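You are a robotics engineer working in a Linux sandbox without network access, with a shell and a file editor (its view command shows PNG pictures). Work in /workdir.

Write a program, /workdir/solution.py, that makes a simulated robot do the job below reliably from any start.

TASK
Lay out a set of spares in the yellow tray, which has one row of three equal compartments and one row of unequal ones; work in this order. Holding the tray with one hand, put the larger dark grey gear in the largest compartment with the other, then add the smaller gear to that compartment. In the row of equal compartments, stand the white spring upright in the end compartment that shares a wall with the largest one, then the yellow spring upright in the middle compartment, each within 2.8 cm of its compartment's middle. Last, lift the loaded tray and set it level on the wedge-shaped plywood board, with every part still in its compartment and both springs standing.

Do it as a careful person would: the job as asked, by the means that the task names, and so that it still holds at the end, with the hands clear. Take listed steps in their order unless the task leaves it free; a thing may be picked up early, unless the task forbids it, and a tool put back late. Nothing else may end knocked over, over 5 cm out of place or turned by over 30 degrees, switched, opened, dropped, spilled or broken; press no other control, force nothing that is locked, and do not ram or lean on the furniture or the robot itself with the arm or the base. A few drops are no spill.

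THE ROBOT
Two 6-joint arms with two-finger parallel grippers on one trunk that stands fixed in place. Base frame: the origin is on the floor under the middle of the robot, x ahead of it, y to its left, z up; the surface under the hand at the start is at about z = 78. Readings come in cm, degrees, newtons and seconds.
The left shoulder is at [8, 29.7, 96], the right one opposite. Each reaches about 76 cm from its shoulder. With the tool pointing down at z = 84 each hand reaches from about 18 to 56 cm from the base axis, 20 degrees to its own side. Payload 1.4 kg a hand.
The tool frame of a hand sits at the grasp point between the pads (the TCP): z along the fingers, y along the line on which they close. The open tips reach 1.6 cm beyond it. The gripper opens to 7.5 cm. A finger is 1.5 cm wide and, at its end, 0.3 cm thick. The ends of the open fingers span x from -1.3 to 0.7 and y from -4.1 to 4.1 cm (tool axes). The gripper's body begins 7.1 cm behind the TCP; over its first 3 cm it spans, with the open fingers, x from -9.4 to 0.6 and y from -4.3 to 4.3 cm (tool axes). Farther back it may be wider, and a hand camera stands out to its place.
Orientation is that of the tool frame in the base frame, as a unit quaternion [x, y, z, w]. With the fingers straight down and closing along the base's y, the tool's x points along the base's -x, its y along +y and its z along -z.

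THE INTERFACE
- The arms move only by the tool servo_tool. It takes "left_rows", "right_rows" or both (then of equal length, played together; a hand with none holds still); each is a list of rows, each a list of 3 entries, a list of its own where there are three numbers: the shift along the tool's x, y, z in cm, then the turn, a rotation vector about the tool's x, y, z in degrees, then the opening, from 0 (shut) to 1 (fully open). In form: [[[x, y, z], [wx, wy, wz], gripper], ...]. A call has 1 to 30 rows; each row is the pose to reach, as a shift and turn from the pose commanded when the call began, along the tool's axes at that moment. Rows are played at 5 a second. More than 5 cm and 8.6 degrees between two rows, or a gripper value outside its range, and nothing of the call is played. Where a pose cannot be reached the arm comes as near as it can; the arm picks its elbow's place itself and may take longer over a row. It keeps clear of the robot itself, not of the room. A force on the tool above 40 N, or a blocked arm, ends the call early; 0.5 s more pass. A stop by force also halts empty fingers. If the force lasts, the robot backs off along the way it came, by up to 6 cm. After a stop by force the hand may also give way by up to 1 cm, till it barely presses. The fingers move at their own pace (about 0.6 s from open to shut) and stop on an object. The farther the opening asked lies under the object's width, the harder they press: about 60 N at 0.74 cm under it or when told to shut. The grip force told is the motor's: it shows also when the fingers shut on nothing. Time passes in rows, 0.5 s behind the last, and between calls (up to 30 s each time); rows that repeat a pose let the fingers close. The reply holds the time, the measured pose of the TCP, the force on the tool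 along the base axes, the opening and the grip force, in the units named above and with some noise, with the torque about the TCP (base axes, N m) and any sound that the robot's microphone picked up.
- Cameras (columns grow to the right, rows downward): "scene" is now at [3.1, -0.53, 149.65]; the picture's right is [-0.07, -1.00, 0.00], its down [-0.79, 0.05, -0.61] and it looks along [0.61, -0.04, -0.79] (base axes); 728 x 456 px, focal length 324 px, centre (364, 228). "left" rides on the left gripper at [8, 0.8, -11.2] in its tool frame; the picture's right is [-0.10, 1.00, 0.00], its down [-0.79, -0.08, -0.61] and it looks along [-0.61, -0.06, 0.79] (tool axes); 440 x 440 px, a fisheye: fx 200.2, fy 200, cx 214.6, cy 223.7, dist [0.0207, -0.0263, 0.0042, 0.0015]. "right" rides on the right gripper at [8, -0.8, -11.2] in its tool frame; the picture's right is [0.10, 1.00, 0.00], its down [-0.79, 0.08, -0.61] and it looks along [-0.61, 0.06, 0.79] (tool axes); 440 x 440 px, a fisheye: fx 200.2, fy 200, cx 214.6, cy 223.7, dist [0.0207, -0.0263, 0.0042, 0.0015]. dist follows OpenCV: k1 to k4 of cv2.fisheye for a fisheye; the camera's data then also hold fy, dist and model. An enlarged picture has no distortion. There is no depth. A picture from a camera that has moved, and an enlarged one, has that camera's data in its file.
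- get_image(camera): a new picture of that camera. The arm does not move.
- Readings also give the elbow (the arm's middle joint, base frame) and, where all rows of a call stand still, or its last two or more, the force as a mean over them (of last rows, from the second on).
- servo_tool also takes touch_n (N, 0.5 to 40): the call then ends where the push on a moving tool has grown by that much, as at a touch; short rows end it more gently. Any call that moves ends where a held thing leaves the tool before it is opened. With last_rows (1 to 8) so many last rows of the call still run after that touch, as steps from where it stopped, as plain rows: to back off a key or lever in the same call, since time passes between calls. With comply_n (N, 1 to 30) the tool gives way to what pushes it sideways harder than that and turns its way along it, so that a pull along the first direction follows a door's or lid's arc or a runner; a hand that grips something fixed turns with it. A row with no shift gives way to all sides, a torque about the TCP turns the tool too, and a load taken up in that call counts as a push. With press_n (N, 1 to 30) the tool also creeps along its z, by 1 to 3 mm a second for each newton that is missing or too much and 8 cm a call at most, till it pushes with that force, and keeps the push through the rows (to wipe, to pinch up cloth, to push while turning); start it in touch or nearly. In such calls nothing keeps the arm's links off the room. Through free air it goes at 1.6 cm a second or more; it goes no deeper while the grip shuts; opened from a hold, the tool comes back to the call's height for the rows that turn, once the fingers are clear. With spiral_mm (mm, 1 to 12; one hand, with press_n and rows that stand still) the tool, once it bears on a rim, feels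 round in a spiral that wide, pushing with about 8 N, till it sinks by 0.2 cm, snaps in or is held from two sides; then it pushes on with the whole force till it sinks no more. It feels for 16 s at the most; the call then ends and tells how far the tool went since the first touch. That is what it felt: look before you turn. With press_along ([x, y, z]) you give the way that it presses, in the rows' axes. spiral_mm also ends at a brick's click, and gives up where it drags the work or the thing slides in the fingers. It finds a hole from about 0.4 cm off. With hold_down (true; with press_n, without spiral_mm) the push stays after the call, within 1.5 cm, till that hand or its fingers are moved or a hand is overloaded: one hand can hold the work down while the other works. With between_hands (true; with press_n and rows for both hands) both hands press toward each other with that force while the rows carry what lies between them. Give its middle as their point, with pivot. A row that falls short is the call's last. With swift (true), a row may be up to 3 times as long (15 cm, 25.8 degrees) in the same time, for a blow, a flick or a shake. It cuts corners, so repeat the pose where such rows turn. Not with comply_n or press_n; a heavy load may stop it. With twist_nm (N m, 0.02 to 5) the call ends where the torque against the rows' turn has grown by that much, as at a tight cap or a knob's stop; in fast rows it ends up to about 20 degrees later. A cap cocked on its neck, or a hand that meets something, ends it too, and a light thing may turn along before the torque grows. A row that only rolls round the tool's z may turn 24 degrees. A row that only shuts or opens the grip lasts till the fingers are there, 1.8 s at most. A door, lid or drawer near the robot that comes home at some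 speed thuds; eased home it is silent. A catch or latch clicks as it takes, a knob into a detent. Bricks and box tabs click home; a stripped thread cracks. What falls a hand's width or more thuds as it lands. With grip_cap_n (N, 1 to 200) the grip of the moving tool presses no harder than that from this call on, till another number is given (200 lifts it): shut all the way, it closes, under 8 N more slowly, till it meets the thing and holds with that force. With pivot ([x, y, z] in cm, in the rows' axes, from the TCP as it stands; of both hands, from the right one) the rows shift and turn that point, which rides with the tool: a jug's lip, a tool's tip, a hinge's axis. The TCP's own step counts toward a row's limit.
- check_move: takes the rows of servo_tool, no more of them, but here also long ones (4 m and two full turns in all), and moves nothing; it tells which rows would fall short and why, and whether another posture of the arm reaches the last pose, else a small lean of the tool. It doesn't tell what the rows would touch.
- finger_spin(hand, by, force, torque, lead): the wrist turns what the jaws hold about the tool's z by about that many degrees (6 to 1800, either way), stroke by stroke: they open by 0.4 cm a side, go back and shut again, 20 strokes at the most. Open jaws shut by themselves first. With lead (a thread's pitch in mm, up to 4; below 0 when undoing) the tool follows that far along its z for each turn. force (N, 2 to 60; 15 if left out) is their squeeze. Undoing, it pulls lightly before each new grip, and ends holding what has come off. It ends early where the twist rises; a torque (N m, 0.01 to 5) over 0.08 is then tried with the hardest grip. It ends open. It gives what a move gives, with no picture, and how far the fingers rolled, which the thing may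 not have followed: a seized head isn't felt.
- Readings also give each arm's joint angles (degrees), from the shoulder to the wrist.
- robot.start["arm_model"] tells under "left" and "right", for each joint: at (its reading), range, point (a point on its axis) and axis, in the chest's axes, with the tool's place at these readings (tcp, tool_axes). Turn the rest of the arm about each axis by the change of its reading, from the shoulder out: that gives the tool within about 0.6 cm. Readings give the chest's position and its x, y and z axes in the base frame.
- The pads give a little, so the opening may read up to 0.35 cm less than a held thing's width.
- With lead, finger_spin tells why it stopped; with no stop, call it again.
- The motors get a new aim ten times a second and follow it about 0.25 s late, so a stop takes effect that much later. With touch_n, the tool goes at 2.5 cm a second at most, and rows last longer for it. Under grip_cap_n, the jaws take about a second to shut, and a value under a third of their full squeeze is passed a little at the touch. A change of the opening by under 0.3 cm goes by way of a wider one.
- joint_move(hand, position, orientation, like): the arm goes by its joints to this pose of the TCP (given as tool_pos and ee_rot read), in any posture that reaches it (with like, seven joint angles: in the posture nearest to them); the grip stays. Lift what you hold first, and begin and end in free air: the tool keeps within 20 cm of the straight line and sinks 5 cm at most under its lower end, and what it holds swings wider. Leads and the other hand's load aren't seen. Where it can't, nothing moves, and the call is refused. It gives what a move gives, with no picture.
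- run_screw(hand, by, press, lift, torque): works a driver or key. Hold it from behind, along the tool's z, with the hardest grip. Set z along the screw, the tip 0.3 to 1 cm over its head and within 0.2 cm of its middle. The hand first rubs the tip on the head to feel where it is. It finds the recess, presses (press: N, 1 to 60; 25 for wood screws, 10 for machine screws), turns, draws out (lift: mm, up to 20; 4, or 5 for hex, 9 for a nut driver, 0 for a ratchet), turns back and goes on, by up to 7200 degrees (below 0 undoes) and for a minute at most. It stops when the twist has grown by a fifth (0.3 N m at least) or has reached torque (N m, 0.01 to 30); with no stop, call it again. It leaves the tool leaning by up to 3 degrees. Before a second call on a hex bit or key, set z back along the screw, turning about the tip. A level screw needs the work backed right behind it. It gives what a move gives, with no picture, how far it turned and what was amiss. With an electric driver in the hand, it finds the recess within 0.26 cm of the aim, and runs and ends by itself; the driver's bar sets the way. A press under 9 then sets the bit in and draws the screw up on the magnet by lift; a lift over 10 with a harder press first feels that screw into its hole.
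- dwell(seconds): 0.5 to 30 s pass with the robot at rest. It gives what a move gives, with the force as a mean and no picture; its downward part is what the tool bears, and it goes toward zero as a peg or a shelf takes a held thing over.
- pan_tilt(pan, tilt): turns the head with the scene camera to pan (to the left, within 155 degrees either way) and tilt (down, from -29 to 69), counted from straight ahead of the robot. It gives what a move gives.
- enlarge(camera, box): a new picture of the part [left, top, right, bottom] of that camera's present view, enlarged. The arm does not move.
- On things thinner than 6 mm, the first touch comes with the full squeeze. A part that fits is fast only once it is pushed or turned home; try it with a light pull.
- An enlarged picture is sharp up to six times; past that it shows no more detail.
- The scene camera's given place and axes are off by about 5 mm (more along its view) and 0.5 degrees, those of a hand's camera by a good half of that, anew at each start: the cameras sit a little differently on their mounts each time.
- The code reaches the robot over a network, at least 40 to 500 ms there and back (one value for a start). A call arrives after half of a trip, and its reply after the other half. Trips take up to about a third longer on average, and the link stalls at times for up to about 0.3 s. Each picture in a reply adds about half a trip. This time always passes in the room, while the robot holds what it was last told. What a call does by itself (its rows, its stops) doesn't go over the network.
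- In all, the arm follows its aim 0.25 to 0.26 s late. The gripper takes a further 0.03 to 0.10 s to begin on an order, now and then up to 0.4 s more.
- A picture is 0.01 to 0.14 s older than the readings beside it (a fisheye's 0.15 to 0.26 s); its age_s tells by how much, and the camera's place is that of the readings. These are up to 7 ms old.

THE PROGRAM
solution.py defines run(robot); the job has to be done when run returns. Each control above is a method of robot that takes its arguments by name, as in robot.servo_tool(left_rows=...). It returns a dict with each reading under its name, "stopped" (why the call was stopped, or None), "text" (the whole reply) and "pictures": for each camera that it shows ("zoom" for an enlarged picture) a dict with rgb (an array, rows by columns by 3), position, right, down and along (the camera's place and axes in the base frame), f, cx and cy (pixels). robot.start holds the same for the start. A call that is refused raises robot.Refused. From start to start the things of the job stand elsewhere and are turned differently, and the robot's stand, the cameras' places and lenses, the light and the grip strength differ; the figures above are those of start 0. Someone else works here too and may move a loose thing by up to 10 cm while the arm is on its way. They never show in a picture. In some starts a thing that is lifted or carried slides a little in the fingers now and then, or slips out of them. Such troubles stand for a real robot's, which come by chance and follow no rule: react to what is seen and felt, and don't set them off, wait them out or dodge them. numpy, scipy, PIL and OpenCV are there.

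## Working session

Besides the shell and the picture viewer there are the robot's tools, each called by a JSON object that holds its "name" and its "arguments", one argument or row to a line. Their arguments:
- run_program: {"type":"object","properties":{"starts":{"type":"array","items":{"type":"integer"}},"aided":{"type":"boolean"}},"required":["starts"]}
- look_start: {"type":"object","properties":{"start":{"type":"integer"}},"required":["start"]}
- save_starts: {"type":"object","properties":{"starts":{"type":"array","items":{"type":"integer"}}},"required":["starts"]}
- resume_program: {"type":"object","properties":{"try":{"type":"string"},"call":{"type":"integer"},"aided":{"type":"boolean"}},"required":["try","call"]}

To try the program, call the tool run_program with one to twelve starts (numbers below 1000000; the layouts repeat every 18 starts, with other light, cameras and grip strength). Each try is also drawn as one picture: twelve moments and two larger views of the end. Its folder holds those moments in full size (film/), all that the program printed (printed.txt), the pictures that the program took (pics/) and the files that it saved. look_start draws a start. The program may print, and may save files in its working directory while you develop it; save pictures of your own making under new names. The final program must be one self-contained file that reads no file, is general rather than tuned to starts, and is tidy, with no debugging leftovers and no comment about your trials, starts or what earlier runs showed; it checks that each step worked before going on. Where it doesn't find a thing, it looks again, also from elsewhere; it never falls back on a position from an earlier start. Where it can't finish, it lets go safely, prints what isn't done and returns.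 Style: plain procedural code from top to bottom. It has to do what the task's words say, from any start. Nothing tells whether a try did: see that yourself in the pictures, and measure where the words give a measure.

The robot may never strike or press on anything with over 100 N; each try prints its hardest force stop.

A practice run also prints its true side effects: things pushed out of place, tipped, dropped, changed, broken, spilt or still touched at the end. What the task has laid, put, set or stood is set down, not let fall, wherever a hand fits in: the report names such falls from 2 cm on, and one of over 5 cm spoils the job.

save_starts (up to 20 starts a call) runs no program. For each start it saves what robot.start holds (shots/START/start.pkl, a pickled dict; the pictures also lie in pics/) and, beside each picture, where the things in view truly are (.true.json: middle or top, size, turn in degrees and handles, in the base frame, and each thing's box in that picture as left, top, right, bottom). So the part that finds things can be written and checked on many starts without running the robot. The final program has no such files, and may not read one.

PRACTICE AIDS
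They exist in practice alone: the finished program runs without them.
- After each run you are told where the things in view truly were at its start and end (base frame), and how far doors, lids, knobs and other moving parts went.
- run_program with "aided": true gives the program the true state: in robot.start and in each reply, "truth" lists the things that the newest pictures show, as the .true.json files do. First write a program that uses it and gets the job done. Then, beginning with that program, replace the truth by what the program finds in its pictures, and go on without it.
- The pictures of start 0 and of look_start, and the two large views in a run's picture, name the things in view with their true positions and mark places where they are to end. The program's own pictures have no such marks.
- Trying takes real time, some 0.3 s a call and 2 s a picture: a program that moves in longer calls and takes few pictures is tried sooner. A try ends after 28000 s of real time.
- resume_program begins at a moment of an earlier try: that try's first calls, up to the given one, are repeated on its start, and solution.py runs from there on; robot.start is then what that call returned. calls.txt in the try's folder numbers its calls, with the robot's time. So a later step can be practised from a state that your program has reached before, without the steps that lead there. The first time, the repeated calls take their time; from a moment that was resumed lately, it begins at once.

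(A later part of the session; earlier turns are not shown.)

```bash
cd /workdir && cat src/b_vision.py
```

```text
# ---------------------------------------------------------------- pictures

def picture_from(reply, key):
    picture = dict(reply["pictures"][key])
    axes = Rotation.from_matrix(np.array([picture["right"], picture["down"], picture["along"]]).T)
    picture["pose"] = frame(picture["position"], axes.as_matrix())
    picture["clear"] = np.ones(picture["rgb"].shape[:2], np.uint8)
    return picture


def reposed(picture, motion):
    return dict(picture, pose=motion @ picture["pose"])


def project(picture, points):
    seen = (points - picture["pose"][:3, 3]) @ picture["pose"][:3, :3]
    if picture.get("model") == "fisheye":
        off = np.hypot(seen[..., 0], seen[..., 1]) + 1e-9
        angle = np.arctan2(off, seen[..., 2])
        scale = angle * np.polyval(np.r_[picture["dist"][::-1], 1], np.minimum(angle, 1.3) ** 2) / off
    else:
        scale = 1 / np.maximum(seen[..., 2], 0.1)
    focal = np.array([picture["f"], picture.get("fy", picture["f"])])
    return seen[..., :2] * scale[..., None] * focal + [picture["cx"] - 0.5, picture["cy"] - 0.5]


def sample(image, pixels):
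    pixels = pixels.astype(np.float32)
    return cv2.remap(image, pixels[..., 0], pixels[..., 1], cv2.INTER_LINEAR)


def pixels_per_cm(picture, point):
    ray = point - picture["pose"][:3, 3]
    return picture["f"] / max(norm(ray) if picture.get("model") == "fisheye" else ray @ picture["pose"][:3, 2], 5)


def blur(image, sigma):
    return cv2.GaussianBlur(image.astype(np.float32), (0, 0), sigma)


def morph(image, operation, size):
    size = int(size) // 2 * 2 + 1
    image = image.astype(np.uint8) if image.dtype == bool else image
    return cv2.morphologyEx(image, operation, cv2.getStructuringElement(cv2.MORPH_ELLIPSE, (size, size)))


def yellowness(rgb):
    rgb = rgb.astype(np.float32)
    return (np.minimum(rgb[..., 0], rgb[..., 1]) - rgb[..., 2]) / (rgb.max(-1) + 12)


def blobs(mask):
    """The connected pieces of a mask, largest first."""
    _, labels, stats, _ = cv2.connectedComponentsWithStats(mask.astype(np.uint8))
    return [labels == i + 1 for i in np.argsort(-stats[1:, cv2.CC_STAT_AREA])[:6]]


def outline(picture, points, count=56):
    """Evenly spread points on the outline that a convex body shows, with their outward normals in the picture."""
    pixels = project(picture, points)
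    order = cv2.convexHull(pixels.astype(np.float32), returnPoints=False)[:, 0]
    order = np.r_[order, order[0]]
    sides = np.diff(pixels[order], axis=0)
    ends = np.r_[0, np.cumsum(norm(sides))]
    at = (np.arange(count) + 0.5) / count * ends[-1]
    along = sides[np.searchsorted(ends, at) - 1]
    spread = np.stack([np.interp(at, ends, points[order, k]) for k in range(3)], 1)
    return spread, along[:, ::-1] * [1, -1] / norm(along)[:, None]


def outline_scores(picture, layers, points, normals, shifts, gap):
    """For each shift of an outline, the share of it across which one of the layers falls off outward."""
    pixels = project(picture, points + shifts[:, None])
    inner, outer = pixels - gap * normals, pixels + gap * normals
    fall = np.max([sample(layer, inner) - sample(layer, outer) for layer in layers], 0)
    shown = sample(picture["clear"], inner) * sample(picture["clear"], outer)
    return (np.tanh(fall) * shown).sum(1) / np.maximum(shown.sum(1), 0.4 * len(points))


# ---------------------------------------------------------------- the bench from above

MAP_SCALE = 6
MAP_X, MAP_Y = np.arange(24, 82, 1 / MAP_SCALE), np.arange(-76, 76, 1 / MAP_SCALE)
MAP = lattice(MAP_X, MAP_Y, [BENCH]).reshape(len(MAP_X), len(MAP_Y), 3)


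def from_above(picture, grid):
    """The picture laid on a level grid of points, and where it covers them."""
    size = grid.shape[1::-1]
    pixels = cv2.resize(project(picture, grid).astype(np.float32), None, fx=2, fy=2)
    rgb = cv2.resize(sample(picture["rgb"], pixels).astype(np.float32), size, interpolation=cv2.INTER_AREA)
    return rgb, cv2.resize(sample(picture["clear"].astype(np.float32), pixels), size) > 0.999


def mosaic(pictures, height=0.0):
    rgb, covered = np.zeros(MAP.shape, np.float32), np.zeros(MAP.shape[:2], bool)
    for picture in pictures:
        part, shown = from_above(picture, MAP + [0, 0, height])
        rgb[shown] = part[shown]
        covered |= shown
    return rgb, covered


def on_map(layer, points):
    rows = np.clip(((points[..., 0] - MAP_X[0]) * MAP_SCALE + 0.5).astype(int), 0, len(MAP_X) - 1)
    columns = np.clip(((points[..., 1] - MAP_Y[0]) * MAP_SCALE + 0.5).astype(int), 0, len(MAP_Y) - 1)
    return layer[rows, columns]


def distance_from(mask):
    """Each map cell's distance from the mask; below zero inside it."""
    return (ndimage.distance_transform_edt(~mask) - ndimage.distance_transform_edt(mask)) / MAP_SCALE


def mottle(rgb, shown):
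    """The faint pattern of the bench top, evened out, and where it shows."""
    light = np.log(rgb.mean(-1) + 8)
    calm = morph(blur(light, 0.8), cv2.MORPH_GRADIENT, 3) < 0.14
    mask = morph(shown & calm & (yellowness(rgb) < 0.1) & (rgb.mean(-1) > 35), cv2.MORPH_ERODE, 5).astype(np.float32)

    def mean(image, sigma):
        return blur(image * mask, sigma) / (blur(mask, sigma) + 1e-5)

    pattern = mean(light, 0.8) - mean(light, 2.5)
    pattern -= mean(pattern, 2.5)
    pattern /= np.sqrt(mean(pattern ** 2, 4) + 1e-6)
    return np.clip(pattern, -2, 2) * mask, mask


def bench_layout(rgb, covered):
    """The x of the bench's front edge, and the map cells that show something other than its bare top."""
    light = np.log(blur(rgb.mean(-1), 0.7) + 8)
    middle = abs(MAP_Y) < 45
    usable = morph(covered, cv2.MORPH_ERODE, 9)[:, middle]
    rise = np.median((np.roll(light, -2, 0) - np.roll(light, 2, 0))[:, middle] * usable, 1)
    level = np.median(light[:, middle], 1)
    lasting = np.minimum(rise, np.roll(level, -6) - np.roll(level, 6)) * (MAP_X < 52)
    steps = np.flatnonzero((lasting > min(0.08, 0.5 * lasting.max())) & (rise == ndimage.maximum_filter1d(rise, 7)))
    edge = MAP_X[steps[-1]] if len(steps) else MAP_X[0]
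    top = covered & (MAP[..., 0] > edge + 0.5)
    near = top & (MAP[..., 0] < edge + 25)
    tint = rgb / (rgb.mean(-1, keepdims=True) + 8)
    odd = (norm(tint - np.median(tint[near], 0)) > 0.22) | (light < np.median(light[near]) - 0.7)
    far = odd & top & (MAP[..., 0] > edge + 34)
    if far.any():  # the flat mat is not in the way
        odd &= ~((MAP[..., 0] > edge + 31) & (norm(tint - np.median(tint[far], 0)) < 0.25) & (abs(light - np.median(light[far])) < 0.6))
    return edge, morph(ndimage.binary_fill_holes(morph(odd & top, cv2.MORPH_OPEN, 5)), cv2.MORPH_OPEN, 7) > 0


def wood_and_bench(rgb, where):
    """Which of the cells show plywood, and which bare bench."""
    tint = rgb / (rgb.mean(-1, keepdims=True) + 8)
    grey = where & (yellowness(rgb) < 0.05)
    tint -= np.median(tint[grey], 0) if grey.any() else 0
    warm, red = tint[..., 0] - tint[..., 2], tint[..., 0] - tint[..., 1]
    wood = (warm > 0.25) & (red > 0.27 * warm) & (red < 0.72 * warm) & (yellowness(rgb) < 0.4)
    return where & wood, where & (norm(tint) < 0.08)


def find_board(pictures):
    """The corners of the plywood board, or None."""
    wood, _ = wood_and_bench(*mosaic(pictures, BOARD_THICKNESS))
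    for blob in blobs(morph(wood, cv2.MORPH_OPEN, 5)):
        hull = cv2.convexHull(MAP[blob][:, :2].astype(np.float32))
        area = blob.sum() / MAP_SCALE ** 2
        if 160 < area < 260 and area > 0.9 * cv2.contourArea(hull):
            return cv2.approxPolyDP(hull, 0.25, True)[:, 0].astype(float)
    return None


# ---------------------------------------------------------------- the tray

def tray_edges(picture, tray, reach):
    """Points of the tray's outline, the pixels within reach where the yellow really ends, and the normals there."""
    points, normals = tray_rim(0.4)
    foot, top = points - TRAY_TAPER * normals + [0, 0, 0.15], points + [0, 0, TRAY_HEIGHT - 0.15]
    eye = apply(np.linalg.inv(tray), picture["pose"][:3, 3])
    facing = ((eye - top) * (normals - [0, 0, TRAY_TAPER / TRAY_HEIGHT])).sum(1) > 0
    points = np.where(facing[:, None], foot, top)
    pixels = project(picture, apply(tray, points))
    along = project(picture, apply(tray, points + 0.05 * np.cross([0, 0, 1], normals))) - pixels
    across = along[:, ::-1] * [-1, 1] / (norm(along)[:, None] + 1e-9)
    steps = span(reach * pixels_per_cm(picture, tray[:3, 3]) + 3, 0.5)
    strips = pixels[:, None] + steps[:, None] * across[:, None]
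    rgb = sample(blur(picture["rgb"], 0.7), strips)
    chroma = rgb[..., :2].mean(-1) - rgb[..., 2]
    fall = chroma[:, 4:-8] - chroma[:, 8:-4]
    inside, outside = rgb[:, :-12], rgb[:, 12:]
    plain = (yellowness(inside) > 0.3) & (yellowness(outside) < np.minimum(0.33, yellowness(inside) - 0.2))
    fall = fall * (plain & (outside.max(-1) > 45) & (sample(picture["clear"], strips)[:, 12:] > 0))
    weight = np.maximum(fall - 0.6 * fall.max(1, keepdims=True), 0)
    weight *= abs(np.arange(fall.shape[1]) - fall.argmax(1)[:, None]) < 5
    found = fall.max(1) > 10
    offset = (weight * steps[6:-6]).sum(1) / (weight.sum(1) + 1e-9)
    return points[found], (pixels + offset[:, None] * across)[found], across[found]


def fit_tray(picture, tray, reaches=(1.5, 0.6, 0.25), free=(0, 1, 5), slack=(5, 5, 20)):
    """Move the tray by the free ones of its six freedoms till it fits; also gives the share of outline that does."""
    scale, guess = pixels_per_cm(picture, tray[:3, 3]), tray
    spread = np.eye(6)[list(free)]
    change, share = np.zeros(len(free)), 0.0
    for reach in reaches:
        points, pixels, across = tray_edges(picture, tray, reach)
        if len(points) < 12:
            return guess, 0.0

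        def misfit(trial):
            moved = project(picture, apply(nudge(trial @ spread, guess[:3, 3]) @ guess, points))
            return np.r_[((moved - pixels) * across).sum(1) / scale, 0.06 * trial / slack]

        fit = least_squares(misfit, change, loss="cauchy", f_scale=reach / 4)
        change, share = fit.x, (abs(fit.fun[:len(points)]) < 0.1).sum() / len(tray_rim(0.4)[0])
        tray = nudge(change @ spread, guess[:3, 3]) @ guess
    return tray, share


def cross_wall_contrast(picture, tray):
    """How clearly the bright top edges of the cross walls show where this pose of the tray puts them."""
    light, total = np.log(blur(picture["rgb"][..., 1], 0.6) + 8), 0.0
    for (x, y0), (_, y1) in CROSS_WALLS:
        points = lattice(x + span(0.5, 0.05), np.linspace(y0 + 0.8, y1 - 0.8, 16), [TRAY_HEIGHT - 0.1])
        profile = np.median(sample(light, project(picture, apply(tray, points)).reshape(-1, 16, 2)), 1)
        total += (profile[4:-4] - np.maximum(profile[:-8], profile[8:])).max()
    return total


def find_tray(pictures, height=0.0):
    """The pose of the tray, standing level at this height over the bench, or None."""
    rgb, _ = mosaic(pictures, height + TRAY_HEIGHT / 2)
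    mask = morph(morph(yellowness(rgb) > 0.4, cv2.MORPH_CLOSE, 3), cv2.MORPH_OPEN, 2.6 * MAP_SCALE)
    for blob in blobs(mask):
        if blob.sum() / MAP_SCALE ** 2 < 90:
            break
        (x, y), _, yaw = cv2.minAreaRect(MAP[blob][:, :2].astype(np.float32))
        picture = best_picture(pictures, np.array([x, y, BENCH]))
        fits = [fit_tray(picture, level_frame(x, y, yaw + by, BENCH + height), (2.5, 1.2, 0.6, 0.25)) for by in (0, 90)]
        tray, share = max(fits, key=lambda fit: fit[1])
        if share > 0.35:
            return max((tray, tray @ level_frame(0, 0, 180, 0)), key=lambda pose: cross_wall_contrast(picture, pose))
    return None


def best_picture(pictures, point):
    """The picture in which the point lies farthest from the border."""
    def room(picture):
        pixel = project(picture, point)
        return min(pixel.min(), (picture["rgb"].shape[1::-1] - pixel).min())
    return max(pictures, key=room)


def head_correction(picture, tray):
    """The motion of the head camera, in its own axes, that makes the tray stand level on the bench."""
    seen, share = fit_tray(picture, tray, (0.6, 0.3, 0.25), range(6), (5, 5, 1.5, 0.7, 0.7, 20))
    if share < 0.6:
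        return np.eye(4)
    motion = level_frame(*seen[:2, 3], yaw_of(seen)) @ np.linalg.inv(seen)
    camera = motion @ picture["pose"]
    camera[:2, 3] = picture["pose"][:2, 3]
    return np.linalg.inv(picture["pose"]) @ camera


# ---------------------------------------------------------------- gears and springs

def part_layers(rgb, name, scale):
    """Layers that are high on this part: the dark of a gear, or the stripes and the colour of a spring's coils."""
    rgb = blur(rgb, max(0.6, 0.03 * scale))
    if name in GEARS:
        return [morph(-np.log(rgb.max(-1) + 10) / 0.35, cv2.MORPH_CLOSE, 0.4 * scale)]
    light = np.log(rgb[..., 1] + 15)
    stripes = morph(light, cv2.MORPH_CLOSE, 0.7 * scale) - morph(light, cv2.MORPH_OPEN, 0.7 * scale)
    stripes = morph(morph(np.log(stripes + 0.06) / 0.55, cv2.MORPH_CLOSE, 0.3 * scale), cv2.MORPH_OPEN, 0.2 * scale)
    colour = np.log(rgb.min(-1) + 30) / 0.25 if name == "white spring" else np.clip(yellowness(rgb), 0, 0.4) / 0.16
    return [stripes, morph(colour, cv2.MORPH_CLOSE, 0.8 * scale)]


def cropped(picture, point, reach):
    middle = project(picture, point)
    half, size = reach * pixels_per_cm(picture, point), np.array(picture["rgb"].shape[1::-1])
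    (x0, y0), (x1, y1) = np.clip(middle - half, 0, size - 8).astype(int), np.clip(middle + half, 8, size).astype(int)
    return dict(picture, rgb=picture["rgb"][y0:y1, x0:x1], clear=picture["clear"][y0:y1, x0:x1].copy(),
                cx=picture["cx"] - x0, cy=picture["cy"] - y0)


def covered_by(picture, points):
    """The pixels that a convex body covers."""
    hull = cv2.convexHull(np.clip(project(picture, points), -5000, 5000).round().astype(np.int32))
    return cv2.fillConvexPoly(np.zeros_like(picture["clear"]), hull, 1) > 0


def spring_seen(picture, pose):
    """Which of the springs the colours at this pose speak for."""
    inside = covered_by(picture, apply(pose, part_points(SPRINGS[0])))
    around = (morph(inside, cv2.MORPH_DILATE, 1.6 * pixels_per_cm(picture, pose[:3, 3])) > 0) & ~inside
    yellow, shown = yellowness(picture["rgb"]) > 0.3, picture["clear"] > 0
    within, without = ((yellow & shown & where).sum() / max((shown & where).sum(), 1) for where in (inside, around))
    return SPRINGS[int(within > 0.15 + 0.62 * without)]


def fit_part(picture, name, poses, reach):
    """Slide each of the poses level, by up to reach, till the part's outline fits; gives the best and its score."""
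    scale = pixels_per_cm(picture, poses[0][:3, 3])
    layers = part_layers(picture["rgb"], name, scale)
    fits = [(pose, 0.0) for pose in poses]
    for reach, step, gap in ((reach, 0.2, 0.22), (0.24, 0.04, 0.1)):
        soft = [blur(layer, 0.45 * gap * scale) for layer in layers]
        shifts = lattice(span(reach, step), span(reach, step), [0])
        tried = []
        for pose, _ in fits:
            points, normals = outline(picture, apply(pose, part_points(name)))
            scores = outline_scores(picture, soft, points, normals, shifts, max(gap * scale, 1.4))
            tried.append((shifted(pose, shifts[scores.argmax()]), float(scores.max())))
        fits = sorted(tried, key=lambda fit: -fit[1])[:4]
    return fits[0]


def resting(name, place, yaw=0.0, lean=0.0):
    """The pose of a part over a place on the floor: upright, or leaning by up to 90 degrees toward yaw."""
    part, angle = PARTS[name], np.radians(lean)
    middle = part["height"] / 2 * np.cos(angle) + part["radius"] * np.sin(angle)
    return frame(np.add(place, [0, 0, middle]), turn([0, 0, yaw]) @ turn([0, lean, 0]))


def upright(pose):
    return abs(pose[2, 2]) > 0.95


def likely_places(pictures, name, allowed):
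    """The places on the bench where a patch that looks like the part stands out most from all that is round it."""
    def as_layer(picture):
        scale = picture["f"] * -picture["pose"][2, 2] / (picture["pose"][2, 3] - BENCH)
        return dict(picture, rgb=np.dstack(3 * [sum(part_layers(picture["rgb"], name, scale))]))

    layer, covered = mosaic(map(as_layer, pictures), PARTS[name]["height"] / 2)
    layer = blur(layer[..., 0], 0.45 * MAP_SCALE)
    layer = cv2.morphologyEx(layer, cv2.MORPH_TOPHAT, np.ones((1, 8 * MAP_SCALE + 1), np.uint8))  # drops the seam
    radius = (2.3 if name in GEARS else 3.3) * MAP_SCALE
    around = [np.roll(layer, (round(radius * np.cos(a)), round(radius * np.sin(a))), (0, 1))
              for a in np.linspace(0, 2 * np.pi, 12, endpoint=False)]
    rise = (layer - np.sort(around, 0)[-4]) * (allowed & (morph(covered, cv2.MORPH_ERODE, 3 * MAP_SCALE) > 0))
    peaks = (rise == morph(rise, cv2.MORPH_DILATE, 3 * MAP_SCALE)) & (rise > 0.3)
    return MAP[peaks][np.argsort(-rise[peaks])[:8], :2]


# ---------------------------------------------------------------- the hands, by sight

def mask_hand(picture, tool, width):
    """Mark the pixels that a gripper at this pose hides."""
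    bodies = [finger_corners(width, side, FINGER[i:i + 2]) for side in (-1, 1) for i in range(len(FINGER) - 1)]
    bodies += [lattice((-9.6, 0.6), np.linspace(-1, 1, 7) * max(4.6, width / 2 + 2.4), (-9.2, -5.8)),
               lattice((-7.5, -1.3), (-3.1, 0, 3.1), (-26, -16, -9))]
    for body in bodies:
        pixels = np.clip(project(picture, apply(tool, body)), -5000, 5000)
        hull = cv2.convexHull(pixels.round().astype(np.int32))
        cv2.fillConvexPoly(picture["clear"], hull, 0)
        cv2.polylines(picture["clear"], [hull], True, 0, max(2, int(0.25 * pixels_per_cm(picture, tool[:3, 3]))))


def fingertip_offset(picture, tool, width):
    """How far the fingertips show from where the hand camera's data put them, in the tool's axes, and a score."""
    scale = pixels_per_cm(picture, tool[:3, 3])
    edges = [outline(picture, apply(tool, finger_corners(width, side, FINGER[:2])), 70) for side in (-1, 1)]
    points, normals = (np.vstack(part) for part in zip(*edges))
    front = apply(np.linalg.inv(tool), points)[:, 2] > 0.15
    dark = -np.log(picture["rgb"].max(-1) + 10.0) / 0.7
    offset, score = np.zeros(3), 0.0
    for reach, step, gap in ((0.96, 0.12, 0.16), (0.24, 0.03, 0.06)):
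        shifts = offset + lattice(span(reach, step), span(reach, step), span(reach, step))
        scores = outline_scores(picture, [blur(dark, 0.5 * gap * scale)], points[front], normals[front],
                                shifts @ tool[:3, :3].T, gap * scale)
        offset, score = shifts[scores.argmax()], scores.max()
    return offset, score


def match_patches(picture, bench_pattern, bench_mask, reach):
    """Patches of the bench in a hand picture: where its pose puts them and where they lie on the map."""
    camera, half = picture["pose"][:3, 3], 12
    sight = min(2.4 * (camera[2] - BENCH) + 6, 34)
    rows, columns = (np.flatnonzero(abs(axis - at) < sight + 4) for axis, at in zip((MAP_X, MAP_Y), camera))
    if min(len(rows), len(columns)) < 4 * half:
        return np.zeros((0, 3)), np.zeros((0, 3))
    grid = MAP[np.ix_(rows, columns)]
    rgb, shown = from_above(picture, grid)
    pattern, mask = mottle(rgb, shown & (norm(grid[..., :2] - camera[:2]) < sight))
    known = np.pad(bench_pattern, reach)[rows[0]:, columns[0]:]
    box = (2 * half + 1,) * 2
    usable = (cv2.blur(mask, box) > 0.55) & (cv2.blur(bench_mask[np.ix_(rows, columns)], box) > 0.4)
    placed, mapped = [], []
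    for i, j in lattice(range(half, len(rows) - half, 10), range(half, len(columns) - half, 10)):
        if not usable[i, j]:
            continue
        match = cv2.matchTemplate(known[i - half:i + half + 2 * reach + 1, j - half:j + half + 2 * reach + 1],
                                  pattern[i - half:i + half + 1, j - half:j + half + 1], cv2.TM_CCORR_NORMED)
        a, b = np.unravel_index(match.argmax(), match.shape)
        if 0 < a < 2 * reach and 0 < b < 2 * reach and 0.27 < match[a, b] < 0.999:
            fine = [0.5 * (m[0] - m[2]) / (m[0] + m[2] - 2 * m[1] - 1e-9)
                    for m in (match[a - 1:a + 2, b], match[a, b - 1:b + 2])]
            placed.append(grid[i, j])
            mapped.append(grid[i, j] + np.array([a + fine[0] - reach, b + fine[1] - reach, 0]) / MAP_SCALE)
    return np.reshape(placed, (-1, 3)), np.reshape(mapped, (-1, 3))


def camera_change(camera, placed, mapped, tolerance):
    """The small motion of a camera that brings most patches to their places on the map, and how many."""
    def landing(change):
        eye, rays = camera + change[:3], (placed - camera) @ turn(change[3:]).T
        return (eye + rays * (BENCH - eye[2]) / rays[:, 2:] - mapped)[:, :2]

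    prior = np.diag(0.03 / np.array([1, 1, 1, 3, 3, 3]))
    start = landing(np.zeros(6))
    slopes = np.stack([(landing(0.01 * unit) - start) / 0.01 for unit in np.eye(6)], -1)
    draws = np.random.default_rng(0).integers(len(placed), size=(600, 3))
    rows, misses = slopes[draws].reshape(-1, 6, 6), start[draws].reshape(-1, 6, 1)
    across = rows.transpose(0, 2, 1)
    changes = -np.linalg.solve(across @ rows + 9 * prior @ prior, across @ misses)[..., 0]
    agreeing = norm(start + np.einsum("nij,kj->kni", slopes, changes)) < tolerance
    best = agreeing.sum(1).argmax()
    change, good = changes[best], agreeing[best]
    for _ in range(2):
        change = least_squares(lambda trial: np.r_[landing(trial)[good].ravel(), prior @ trial], change,
                               loss="soft_l1", f_scale=0.06).x
        good = norm(landing(change)) < tolerance
    return change, int(good.sum())


def register(picture, bench_pattern, bench_mask):
    """The motion that takes a hand picture's pose to its true one, or None if the bench's pattern isn't found."""
    for reaches in ((9, 4, 3), (22, 12, 6, 3)):
        motion, count = np.eye(4), 0
        for reach in reaches:
            moved = reposed(picture, motion)
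            placed, mapped = match_patches(moved, bench_pattern, bench_mask, reach)
            if len(placed) < 8:
                count = 0
                break
            change, count = camera_change(moved["pose"][:3, 3], placed, mapped, 0.3 if reach > 4 else 0.17)
            motion = nudge(change, moved["pose"][:3, 3]) @ motion
        if count >= max(25, 0.6 * len(placed)):
            return motion
    return None
```

```bash
cd /workdir && cat src/c_motion.py src/d_look.py
```

```text
# ---------------------------------------------------------------- the arms

def new_arm(start, hand):
    """An arm's geometry and all that is kept track of for it."""
    model, chest = start["arm_model"][hand], np.array(start["chest position"])
    points, axes = model["point"] + chest, np.array(model["axis"])
    wrist = points[6] + axes[6] * ((points[5] - points[6]) @ axes[6])
    outward = np.cross(axes[1], [0, 0, 1])
    links = np.array([points[3] - points[1], points[4] - points[3], wrist - points[4]])
    leans = np.degrees(np.arctan2(links @ outward, links[:, 2]))
    limits = np.delete(np.array(model["range"], float), 2, 0)
    limits[2, 0] = LEAST_ELBOW_BEND
    return dict(hand=hand, base=np.r_[points[0, :2], points[1, 2]], step=(points[1] - points[0]) @ outward,
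                lengths=norm(links), zero=wrap(np.diff(np.r_[0, leans]) - np.array(model["at"])[[1, 3, 4]]),
                wrist=np.array(model["tool_axes"]) @ (wrist - model["tcp"] - chest), sense=axes[0, 2], limits=limits,
                lead=np.zeros(6), shift=np.zeros(3), twist=np.zeros(3), tip_offset=None,
                opening=FULL_OPEN, holds=None, in_hand=None, claim=None, parked=False)


def joints_for(arm, poses):
    rotation = poses[..., :3, :3]
    wrist = poses[..., :3, 3] + rotation @ arm["wrist"] - arm["base"]
    azimuth = np.arctan2(wrist[..., 1], wrist[..., 0])
    outward = np.stack([np.cos(azimuth), np.sin(azimuth), 0 * azimuth], -1)
    sideways = np.einsum("...i,...ij->j...", np.cross([0, 0, 1], outward), rotation)
    pitch = np.arctan2((rotation[..., 2] * outward).sum(-1), rotation[..., 2, 2]) % (2 * np.pi)
    upper, fore, last = arm["lengths"]
    out = norm(wrist[..., :2]) - arm["step"] - last * np.sin(pitch)
    up = wrist[..., 2] - last * np.cos(pitch)
    bend = np.arccos(np.clip((out ** 2 + up ** 2 - upper ** 2 - fore ** 2) / (2 * upper * fore), -1, 1))
    lift = np.arctan2(out, up) - np.arctan2(fore * np.sin(bend), upper + fore * np.cos(bend))
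    swing, roll = np.arcsin(np.clip(sideways[2], -1, 1)), np.arctan2(-sideways[0], sideways[1])
    sense = arm["sense"]
    angles = np.stack([sense * azimuth, lift, bend, pitch - lift - bend, np.pi / 2 - sense * swing, -sense * roll], -1)
    return np.degrees(angles) - np.r_[0, arm["zero"], 0, 0]


def pose_for(arm, joints):
    sense, leans = arm["sense"], np.cumsum(joints[1:4] + arm["zero"])
    spin = turn([0, 0, sense * joints[0]])
    rotation = spin @ turn([0, leans[2], 0]) @ turn([sense * (joints[4] - 90), 0, 0]) @ turn([0, 0, sense * joints[5]])
    out, up = arm["lengths"] @ np.sin(np.radians(leans)), arm["lengths"] @ np.cos(np.radians(leans))
    return frame(arm["base"] + spin @ [arm["step"] + out, 0, up] - rotation @ arm["wrist"], rotation)


def joint_room(arm, poses):
    """How many degrees are left to the nearest joint limit at each pose."""
    joints = joints_for(arm, poses)
    return np.minimum(joints - arm["limits"][:, 0], arm["limits"][:, 1] - joints).min(-1)


def azimuth_of(arm, points):
    return np.degrees(np.arctan2(points[..., 1] - arm["base"][1], points[..., 0] - arm["base"][0]))


def tool_pose(position, heading, tilt):
    """The tool with its fingers closing level, pointing down and by tilt toward the heading."""
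    return frame(position, turn([0, 0, heading]) @ turn([0, 180 - tilt, 0]))


def corrected(arm, pose, sense=1):
    """From a pose as the motors read it to the pose on the map, or back with sense -1."""
    twist = turn([0, 0, azimuth_of(arm, pose[:3, 3])]) @ arm["twist"]
    return frame(pose[:3, 3] + sense * arm["shift"], turn(sense * twist) @ pose[:3, :3])


def hand_pose(arm):
    return corrected(arm, arm["read"])


def take_readings(world, reply):
    for hand in SIDE:
        world[hand]["read"] = frame(reply[f"{hand}_tool_pos"], Rotation.from_quat(reply[f"{hand}_ee_rot"]).as_matrix())
        world[hand]["width"] = reply[f"{hand}_gripper_width"]
    return reply


def play(world, arm, steps, **options):
    """Play rows, given as poses relative to the one now commanded."""
    arm["parked"], origin = False, np.eye(4)
    for first in range(0, len(steps), 30):
        rows = [[step[:3, 3].tolist(), turn_vector(step[:3, :3]).tolist(), float(arm["opening"] / FULL_OPEN)]
                for step in np.linalg.inv(origin) @ steps[first:first + 30]]
        origin = steps[first:first + 30][-1]
        reply = take_readings(world, world["robot"].servo_tool(**{f"{arm['hand']}_rows": rows}, **options))
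        if reply["stopped"]:
            arm["lead"] = np.zeros(6)
            raise Mishap(f"the {arm['hand']} hand was stopped: {reply['stopped']}")


def follow(world, arm, poses):
    """Follow poses on the map, a row each. Each joint is led by as much as friction holds it back."""
    before = joints_for(arm, arm["read"])
    wanted = joints_for(arm, np.array([corrected(arm, pose, -1) for pose in poses]))
    lead, aims = arm["lead"], [pose_for(arm, before + arm["lead"])]
    for joints, step in zip(wanted, np.diff(np.vstack([before, wanted]), axis=0)):
        lead = np.clip(lead + 8 * step, -JOINT_LAG, JOINT_LAG)
        aim = pose_for(arm, joints + lead)
        count = int(max(np.array(apart(aims[-1], aim)) / ROW_LIMITS)) + 1
        aims.extend(between(aims[-1], aim, np.arange(1, count + 1) / count))
    play(world, arm, np.linalg.inv(aims[0]) @ np.array(aims[1:] + 2 * aims[-1:]))
    behind = wanted[-1] + lead - joints_for(arm, arm["read"])
    arm["lead"] = np.where(abs(lead) == JOINT_LAG, lead, np.clip(behind, -JOINT_LAG, JOINT_LAG))


def paced(poses, speed):
    """A path taken at about this speed in cm/s, starting and ending softly, as one pose a row."""
    lengths = [max(distance, angle / 1.7, 1e-6) for distance, angle in map(apart, poses[:-1], poses[1:])]
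    ends = np.r_[0, np.cumsum(lengths)]
    count = int(ends[-1] / (speed / 5)) + 2
    strides = np.minimum(np.minimum(np.arange(count), np.arange(count)[::-1]) + 1, 3)
    reached = np.cumsum(strides) / strides.sum() * ends[-1]
    pieces = np.minimum(np.searchsorted(ends, reached), len(lengths)) - 1
    return [between(poses[i], poses[i + 1], [(at - ends[i]) / lengths[i]])[0] for i, at in zip(pieces, reached)]


def move(world, arm, target, speed=6.0, trims=0):
    """Go straight to a pose on the map, then make up for what is missing, at most trims times."""
    for _ in range(trims + 1):
        if not close_to(hand_pose(arm), target, 0.14, 1.0):
            follow(world, arm, paced([hand_pose(arm), target], speed))


def set_fingers(world, arm, opening, force=200):
    arm["opening"] = min(opening, FULL_OPEN)
    play(world, arm, np.tile(np.eye(4), (3, 1, 1)), grip_cap_n=force)


def swing(world, arm, azimuth):
    """Swing the drawn-in arm round its base, high over the bench."""
    pose = drawn_in(arm, azimuth)
    joints = joints_for(arm, pose)
    reply = take_readings(world, world["robot"].joint_move(
        hand=arm["hand"], position=pose[:3, 3].tolist(), like=np.insert(joints, 2, 0).tolist(),
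        orientation=Rotation.from_matrix(pose[:3, :3]).as_quat().tolist()))
    arm["lead"], arm["parked"] = np.clip(joints - joints_for(arm, arm["read"]), -JOINT_LAG, JOINT_LAG), False
    if reply["stopped"]:
        raise Mishap(f"the {arm['hand']} arm was stopped: {reply['stopped']}")


def drawn_in(arm, azimuth):
    return tool_pose([*(arm["base"][:2] + turn([0, 0, azimuth])[:2, 0] * 33), BENCH + PARK_HEIGHT], azimuth, 20)


def route(arm, start, end, height, bulge=0.0):
    """Poses that lead up to a height, across in a bow and down, drawn in where the arm would be stretched."""
    shares = np.linspace(0, 1, 17)
    azimuths = azimuth_of(arm, np.array([start, end])[:, :3, 3])
    spin = np.diff(azimuths + wrap([yaw_of(start), yaw_of(end)] - azimuths))[0]
    across = between(start, frame(end[:3, 3], turn([0, 0, -spin]) @ end[:3, :3]), shares)
    across[:, :3, :3] = turn(np.outer(shares, [0, 0, spin])) @ across[:, :3, :3]
    way = end[:3, 3] - start[:3, 3]
    across[:, :3, 3] += np.outer(np.sin(np.pi * shares), np.cross([0, 0, bulge], way) / max(norm(way), 1))
    across[:, 2, 3] = max(BENCH + height, min(start[2, 3], end[2, 3]))
    for _ in range(30):
        stretched = joints_for(arm, across)[:, 2] < LEAST_ELBOW_BEND
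        inward = arm["base"][:2] - across[:, :2, 3]
        across[:, :2, 3] += 0.4 * stretched[:, None] * inward / norm(inward)[:, None]
        if not stretched.any():
            break
    return np.concatenate([between(start, across[0], [0, 0.33, 0.66]), across, between(across[-1], end, [0.33, 0.66, 1])])


# ---------------------------------------------------------------- looking

def head_look(world, point, focal):
    """An enlarged picture from the head camera, round a point and with about this focal length."""
    scene = world["scene"]
    size = np.array(scene["rgb"].shape[1::-1])
    half = size / 2 * scene["f"] / focal
    middle = np.clip(project(scene, np.asarray(point, float)), half, size - half)
    box = [int(edge) for edge in np.r_[middle - half, middle + half]]
    picture = picture_from(world["robot"].enlarge(camera="scene", box=box), "zoom")
    picture["pose"] = picture["pose"] @ world["head_fix"]
    return without_hands(picture, world)


def without_hands(picture, world):
    for hand in SIDE:
        if not world[hand]["parked"]:
            mask_hand(picture, hand_pose(world[hand]), world[hand]["width"])
    return picture


def hand_look(world, arm):
    """A picture from a hand's camera. The bench's pattern in it corrects the hand's pose."""
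    picture = picture_from(world["robot"].get_image(camera=arm["hand"]), arm["hand"])
    picture = reposed(picture, hand_pose(arm) @ frame(-arm["tip_offset"]) @ np.linalg.inv(arm["read"]))
    motion = register(without_hands(picture, world), *world["mottle"])
    if motion is None:
        return picture
    seen, read = motion @ hand_pose(arm), arm["read"]
    arm["shift"] = seen[:3, 3] - read[:3, 3]
    arm["twist"] = turn_vector(seen[:3, :3] @ read[:3, :3].T) @ turn([0, 0, azimuth_of(arm, read[:3, 3])])
    return reposed(picture, motion)


def floor_under(world, points):
    """The height of what bears a thing at these points: the tray's floor, the board or the bench."""
    floor = BENCH + BOARD_THICKNESS * (outside_board(world["board"], points) < 0)
    return np.where(outside_tray(world["tray"], points) < 0, world["tray"][2, 3] + TRAY_FLOOR, floor)


def clear_view(world, picture, name, point, reach):
    """The picture round a point, with the walls and the other parts that stand before it masked."""
    picture, tray = cropped(picture, point, reach), world["tray"]
    camera = picture["pose"][:3, 3]
    eye, behind = apply(np.linalg.inv(tray), [camera, point])
    for first, last in WALLS:
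        across = int(first[1] == last[1])
        if (eye[across] - first[across]) * (behind[across] - first[across]) < 0:
            foot = np.linspace([*first, 0], [*last, 0], 9)
            pixels = project(picture, apply(tray, np.vstack([foot, foot[::-1] + [0, 0, TRAY_HEIGHT]])))
            cv2.fillPoly(picture["clear"], [np.clip(pixels, -5000, 5000).round().astype(np.int32)], 0)
    for other, pose in world["parts"].items():
        if other != name and norm(pose[:2, 3] - camera[:2]) < norm(point[:2] - camera[:2]):
            picture["clear"][covered_by(picture, apply(pose, part_points(other)))] = 0
    return picture


def see_part(world, picture, name, near, reach):
    """The pose in which a part best fits the picture within reach of a point, and the score."""
    place = np.r_[near[:2], floor_under(world, np.r_[near[:2], BENCH])]
    picture = clear_view(world, picture, name, resting(name, place)[:3, 3], 1.4 * reach + 4)
    pose, score = fit_part(picture, name, [resting(name, place)], reach)
    if name in GEARS:
        return pose, score
    if 0.25 < score < 0.85:
        leans = (40, 90) if outside_tray(world["tray"], place) < 2 else (90,)
        poses = [resting(name, place, yaw, lean) for lean in leans for yaw in range(0, 180 if lean == 90 else 360, 12)]
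        fallen, fallen_score = fit_part(picture, name, poses, reach + 0.6)
        if fallen_score > score + 0.12:
            pose, score = fallen, fallen_score
    return pose, score * (spring_seen(picture, pose) == name)


def find_parts(world, tiles, close_up, allowed):
    """Find the parts that show on the bench or in the tray."""
    found = world["parts"] = {}
    cells = apply(world["tray"], np.pad(CELLS.mean(1), ((0, 0), (0, 1))))
    for name in SPRINGS + GEARS:
        fits = [see_part(world, close_up, name, cell, 2.8) for cell in cells]
        for place in likely_places(tiles, name, allowed & (outside_tray(world["tray"], MAP) > 0.3)):
            fits.append(see_part(world, best_picture(tiles, np.r_[place, BENCH]), name, place, 1.2))
        free = [(pose, score) for pose, score in fits
                if all(norm(pose[:2, 3] - other[:2, 3]) > 1.5 for other in found.values())]
        pose, score = max(free, key=lambda fit: fit[1], default=(None, 0))
        if score > 0.5:
            found[name] = pose


def survey(world):
    """Find everything anew with the head camera, both arms being out of the way."""
    tiles = [head_look(world, [49, y, BENCH], 1000) for y in (46, -46, 0)]
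    tray = find_tray(tiles)
    if tray is None:
        raise Mishap("the tray is not in sight")
    close_up = head_look(world, tray[:3, 3] + [0, 0, 2], 1700)
    if "mottle" not in world:
        fix = head_correction(close_up, tray)
        world["head_fix"] = world["head_fix"] @ fix
        tray = close_up["pose"] @ fix @ np.linalg.inv(close_up["pose"]) @ tray
        for picture in tiles + [close_up]:
            picture["pose"] = picture["pose"] @ fix
    rgb, covered = mosaic(tiles)
    world["edge"], odd = bench_layout(rgb, covered)
    top = covered & (MAP[..., 0] > world["edge"] + 0.5)
    world["mottle"] = mottle(rgb, top)
    tray = fit_tray(close_up, level_frame(*tray[:2, 3], yaw_of(tray)))[0]
    board = find_board(tiles)
    if board is None and "board" in world and board_agrees(best_picture(tiles, np.r_[world["board"].mean(0), BENCH]), world["board"]):
        board = world["board"]
    if board is None:
        raise Mishap("the board is not in sight")
    if outside_board(board, tray[:3, 3]) < 0:
        tray = fit_tray(close_up, raised(tray, BOARD_THICKNESS))[0]
    world["tray"], world["board"] = tray, board
    seen_tray = np.any([yellowness(rgb) > 0.3], 0) & (outside_tray(tray, MAP) < 4)
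    odd &= (morph(seen_tray, cv2.MORPH_DILATE, 7) == 0) & (outside_tray(tray, MAP) > 1.5) & (outside_board(board, MAP) > 1.2)
    clutter = morph(odd, cv2.MORPH_OPEN, 4.2 * MAP_SCALE) > 0
    clutter |= odd & (MAP[..., 0] > world["edge"] + 31)
    world["clutter"] = distance_from(clutter | (MAP[..., 0] > MAP_X[-2]))
    find_parts(world, tiles, close_up, top & (world["clutter"] > 0.3) & (MAP[..., 0] < world["edge"] + 31))


def board_agrees(picture, corners):
    """Whether the wood that shows in the picture lies where these corners put the board."""
    grid = MAP[::2, ::2] + [0, 0, BOARD_THICKNESS]
    rgb, shown = from_above(picture, grid)
    outside = outside_board(corners, grid)
    near = shown & (outside < 6) & (rgb.mean(-1) > 60)
    wood, bare = wood_and_bench(rgb, near)
    right = (wood & (outside < 0)).sum()
    wrong = (wood & (outside > 0.8)).sum() + (bare & (outside < -0.8)).sum()
    return right > 40 and wrong < 0.3 * right


def see_tray(world, picture):
    """Correct the standing tray's pose from a picture."""
    tray, share = fit_tray(picture, world["tray"])
    if share < 0.2:
        raise Mishap("the tray is no longer where it was")
    change = tray @ np.linalg.inv(world["tray"])
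    put_tray(world, tray)
    return change


def load_of(world):
    return [name for name, pose in world["parts"].items() if outside_tray(world["tray"], pose[:3, 3]) < 0]


def put_tray(world, tray):
    """Note a new pose of the tray, and of what lies in it."""
    for name in load_of(world):
        world["parts"][name] = tray @ np.linalg.inv(world["tray"]) @ world["parts"][name]
    world["tray"] = tray


def in_place(world, name):
    if name not in world["parts"]:
        return False
    pose, (low, high) = np.linalg.inv(world["tray"]) @ world["parts"][name], np.array(PARTS[name]["cell"])
    inside = all(low < pose[:2, 3]) and all(pose[:2, 3] < high)
    return inside and (name in GEARS or upright(pose) and norm(pose[:2, 3] - (low + high) / 2) < 2.4)


def on_board(world):
    return "board" in world and outside_board(world["board"], world["tray"][:3, 3]) < -2.5
```

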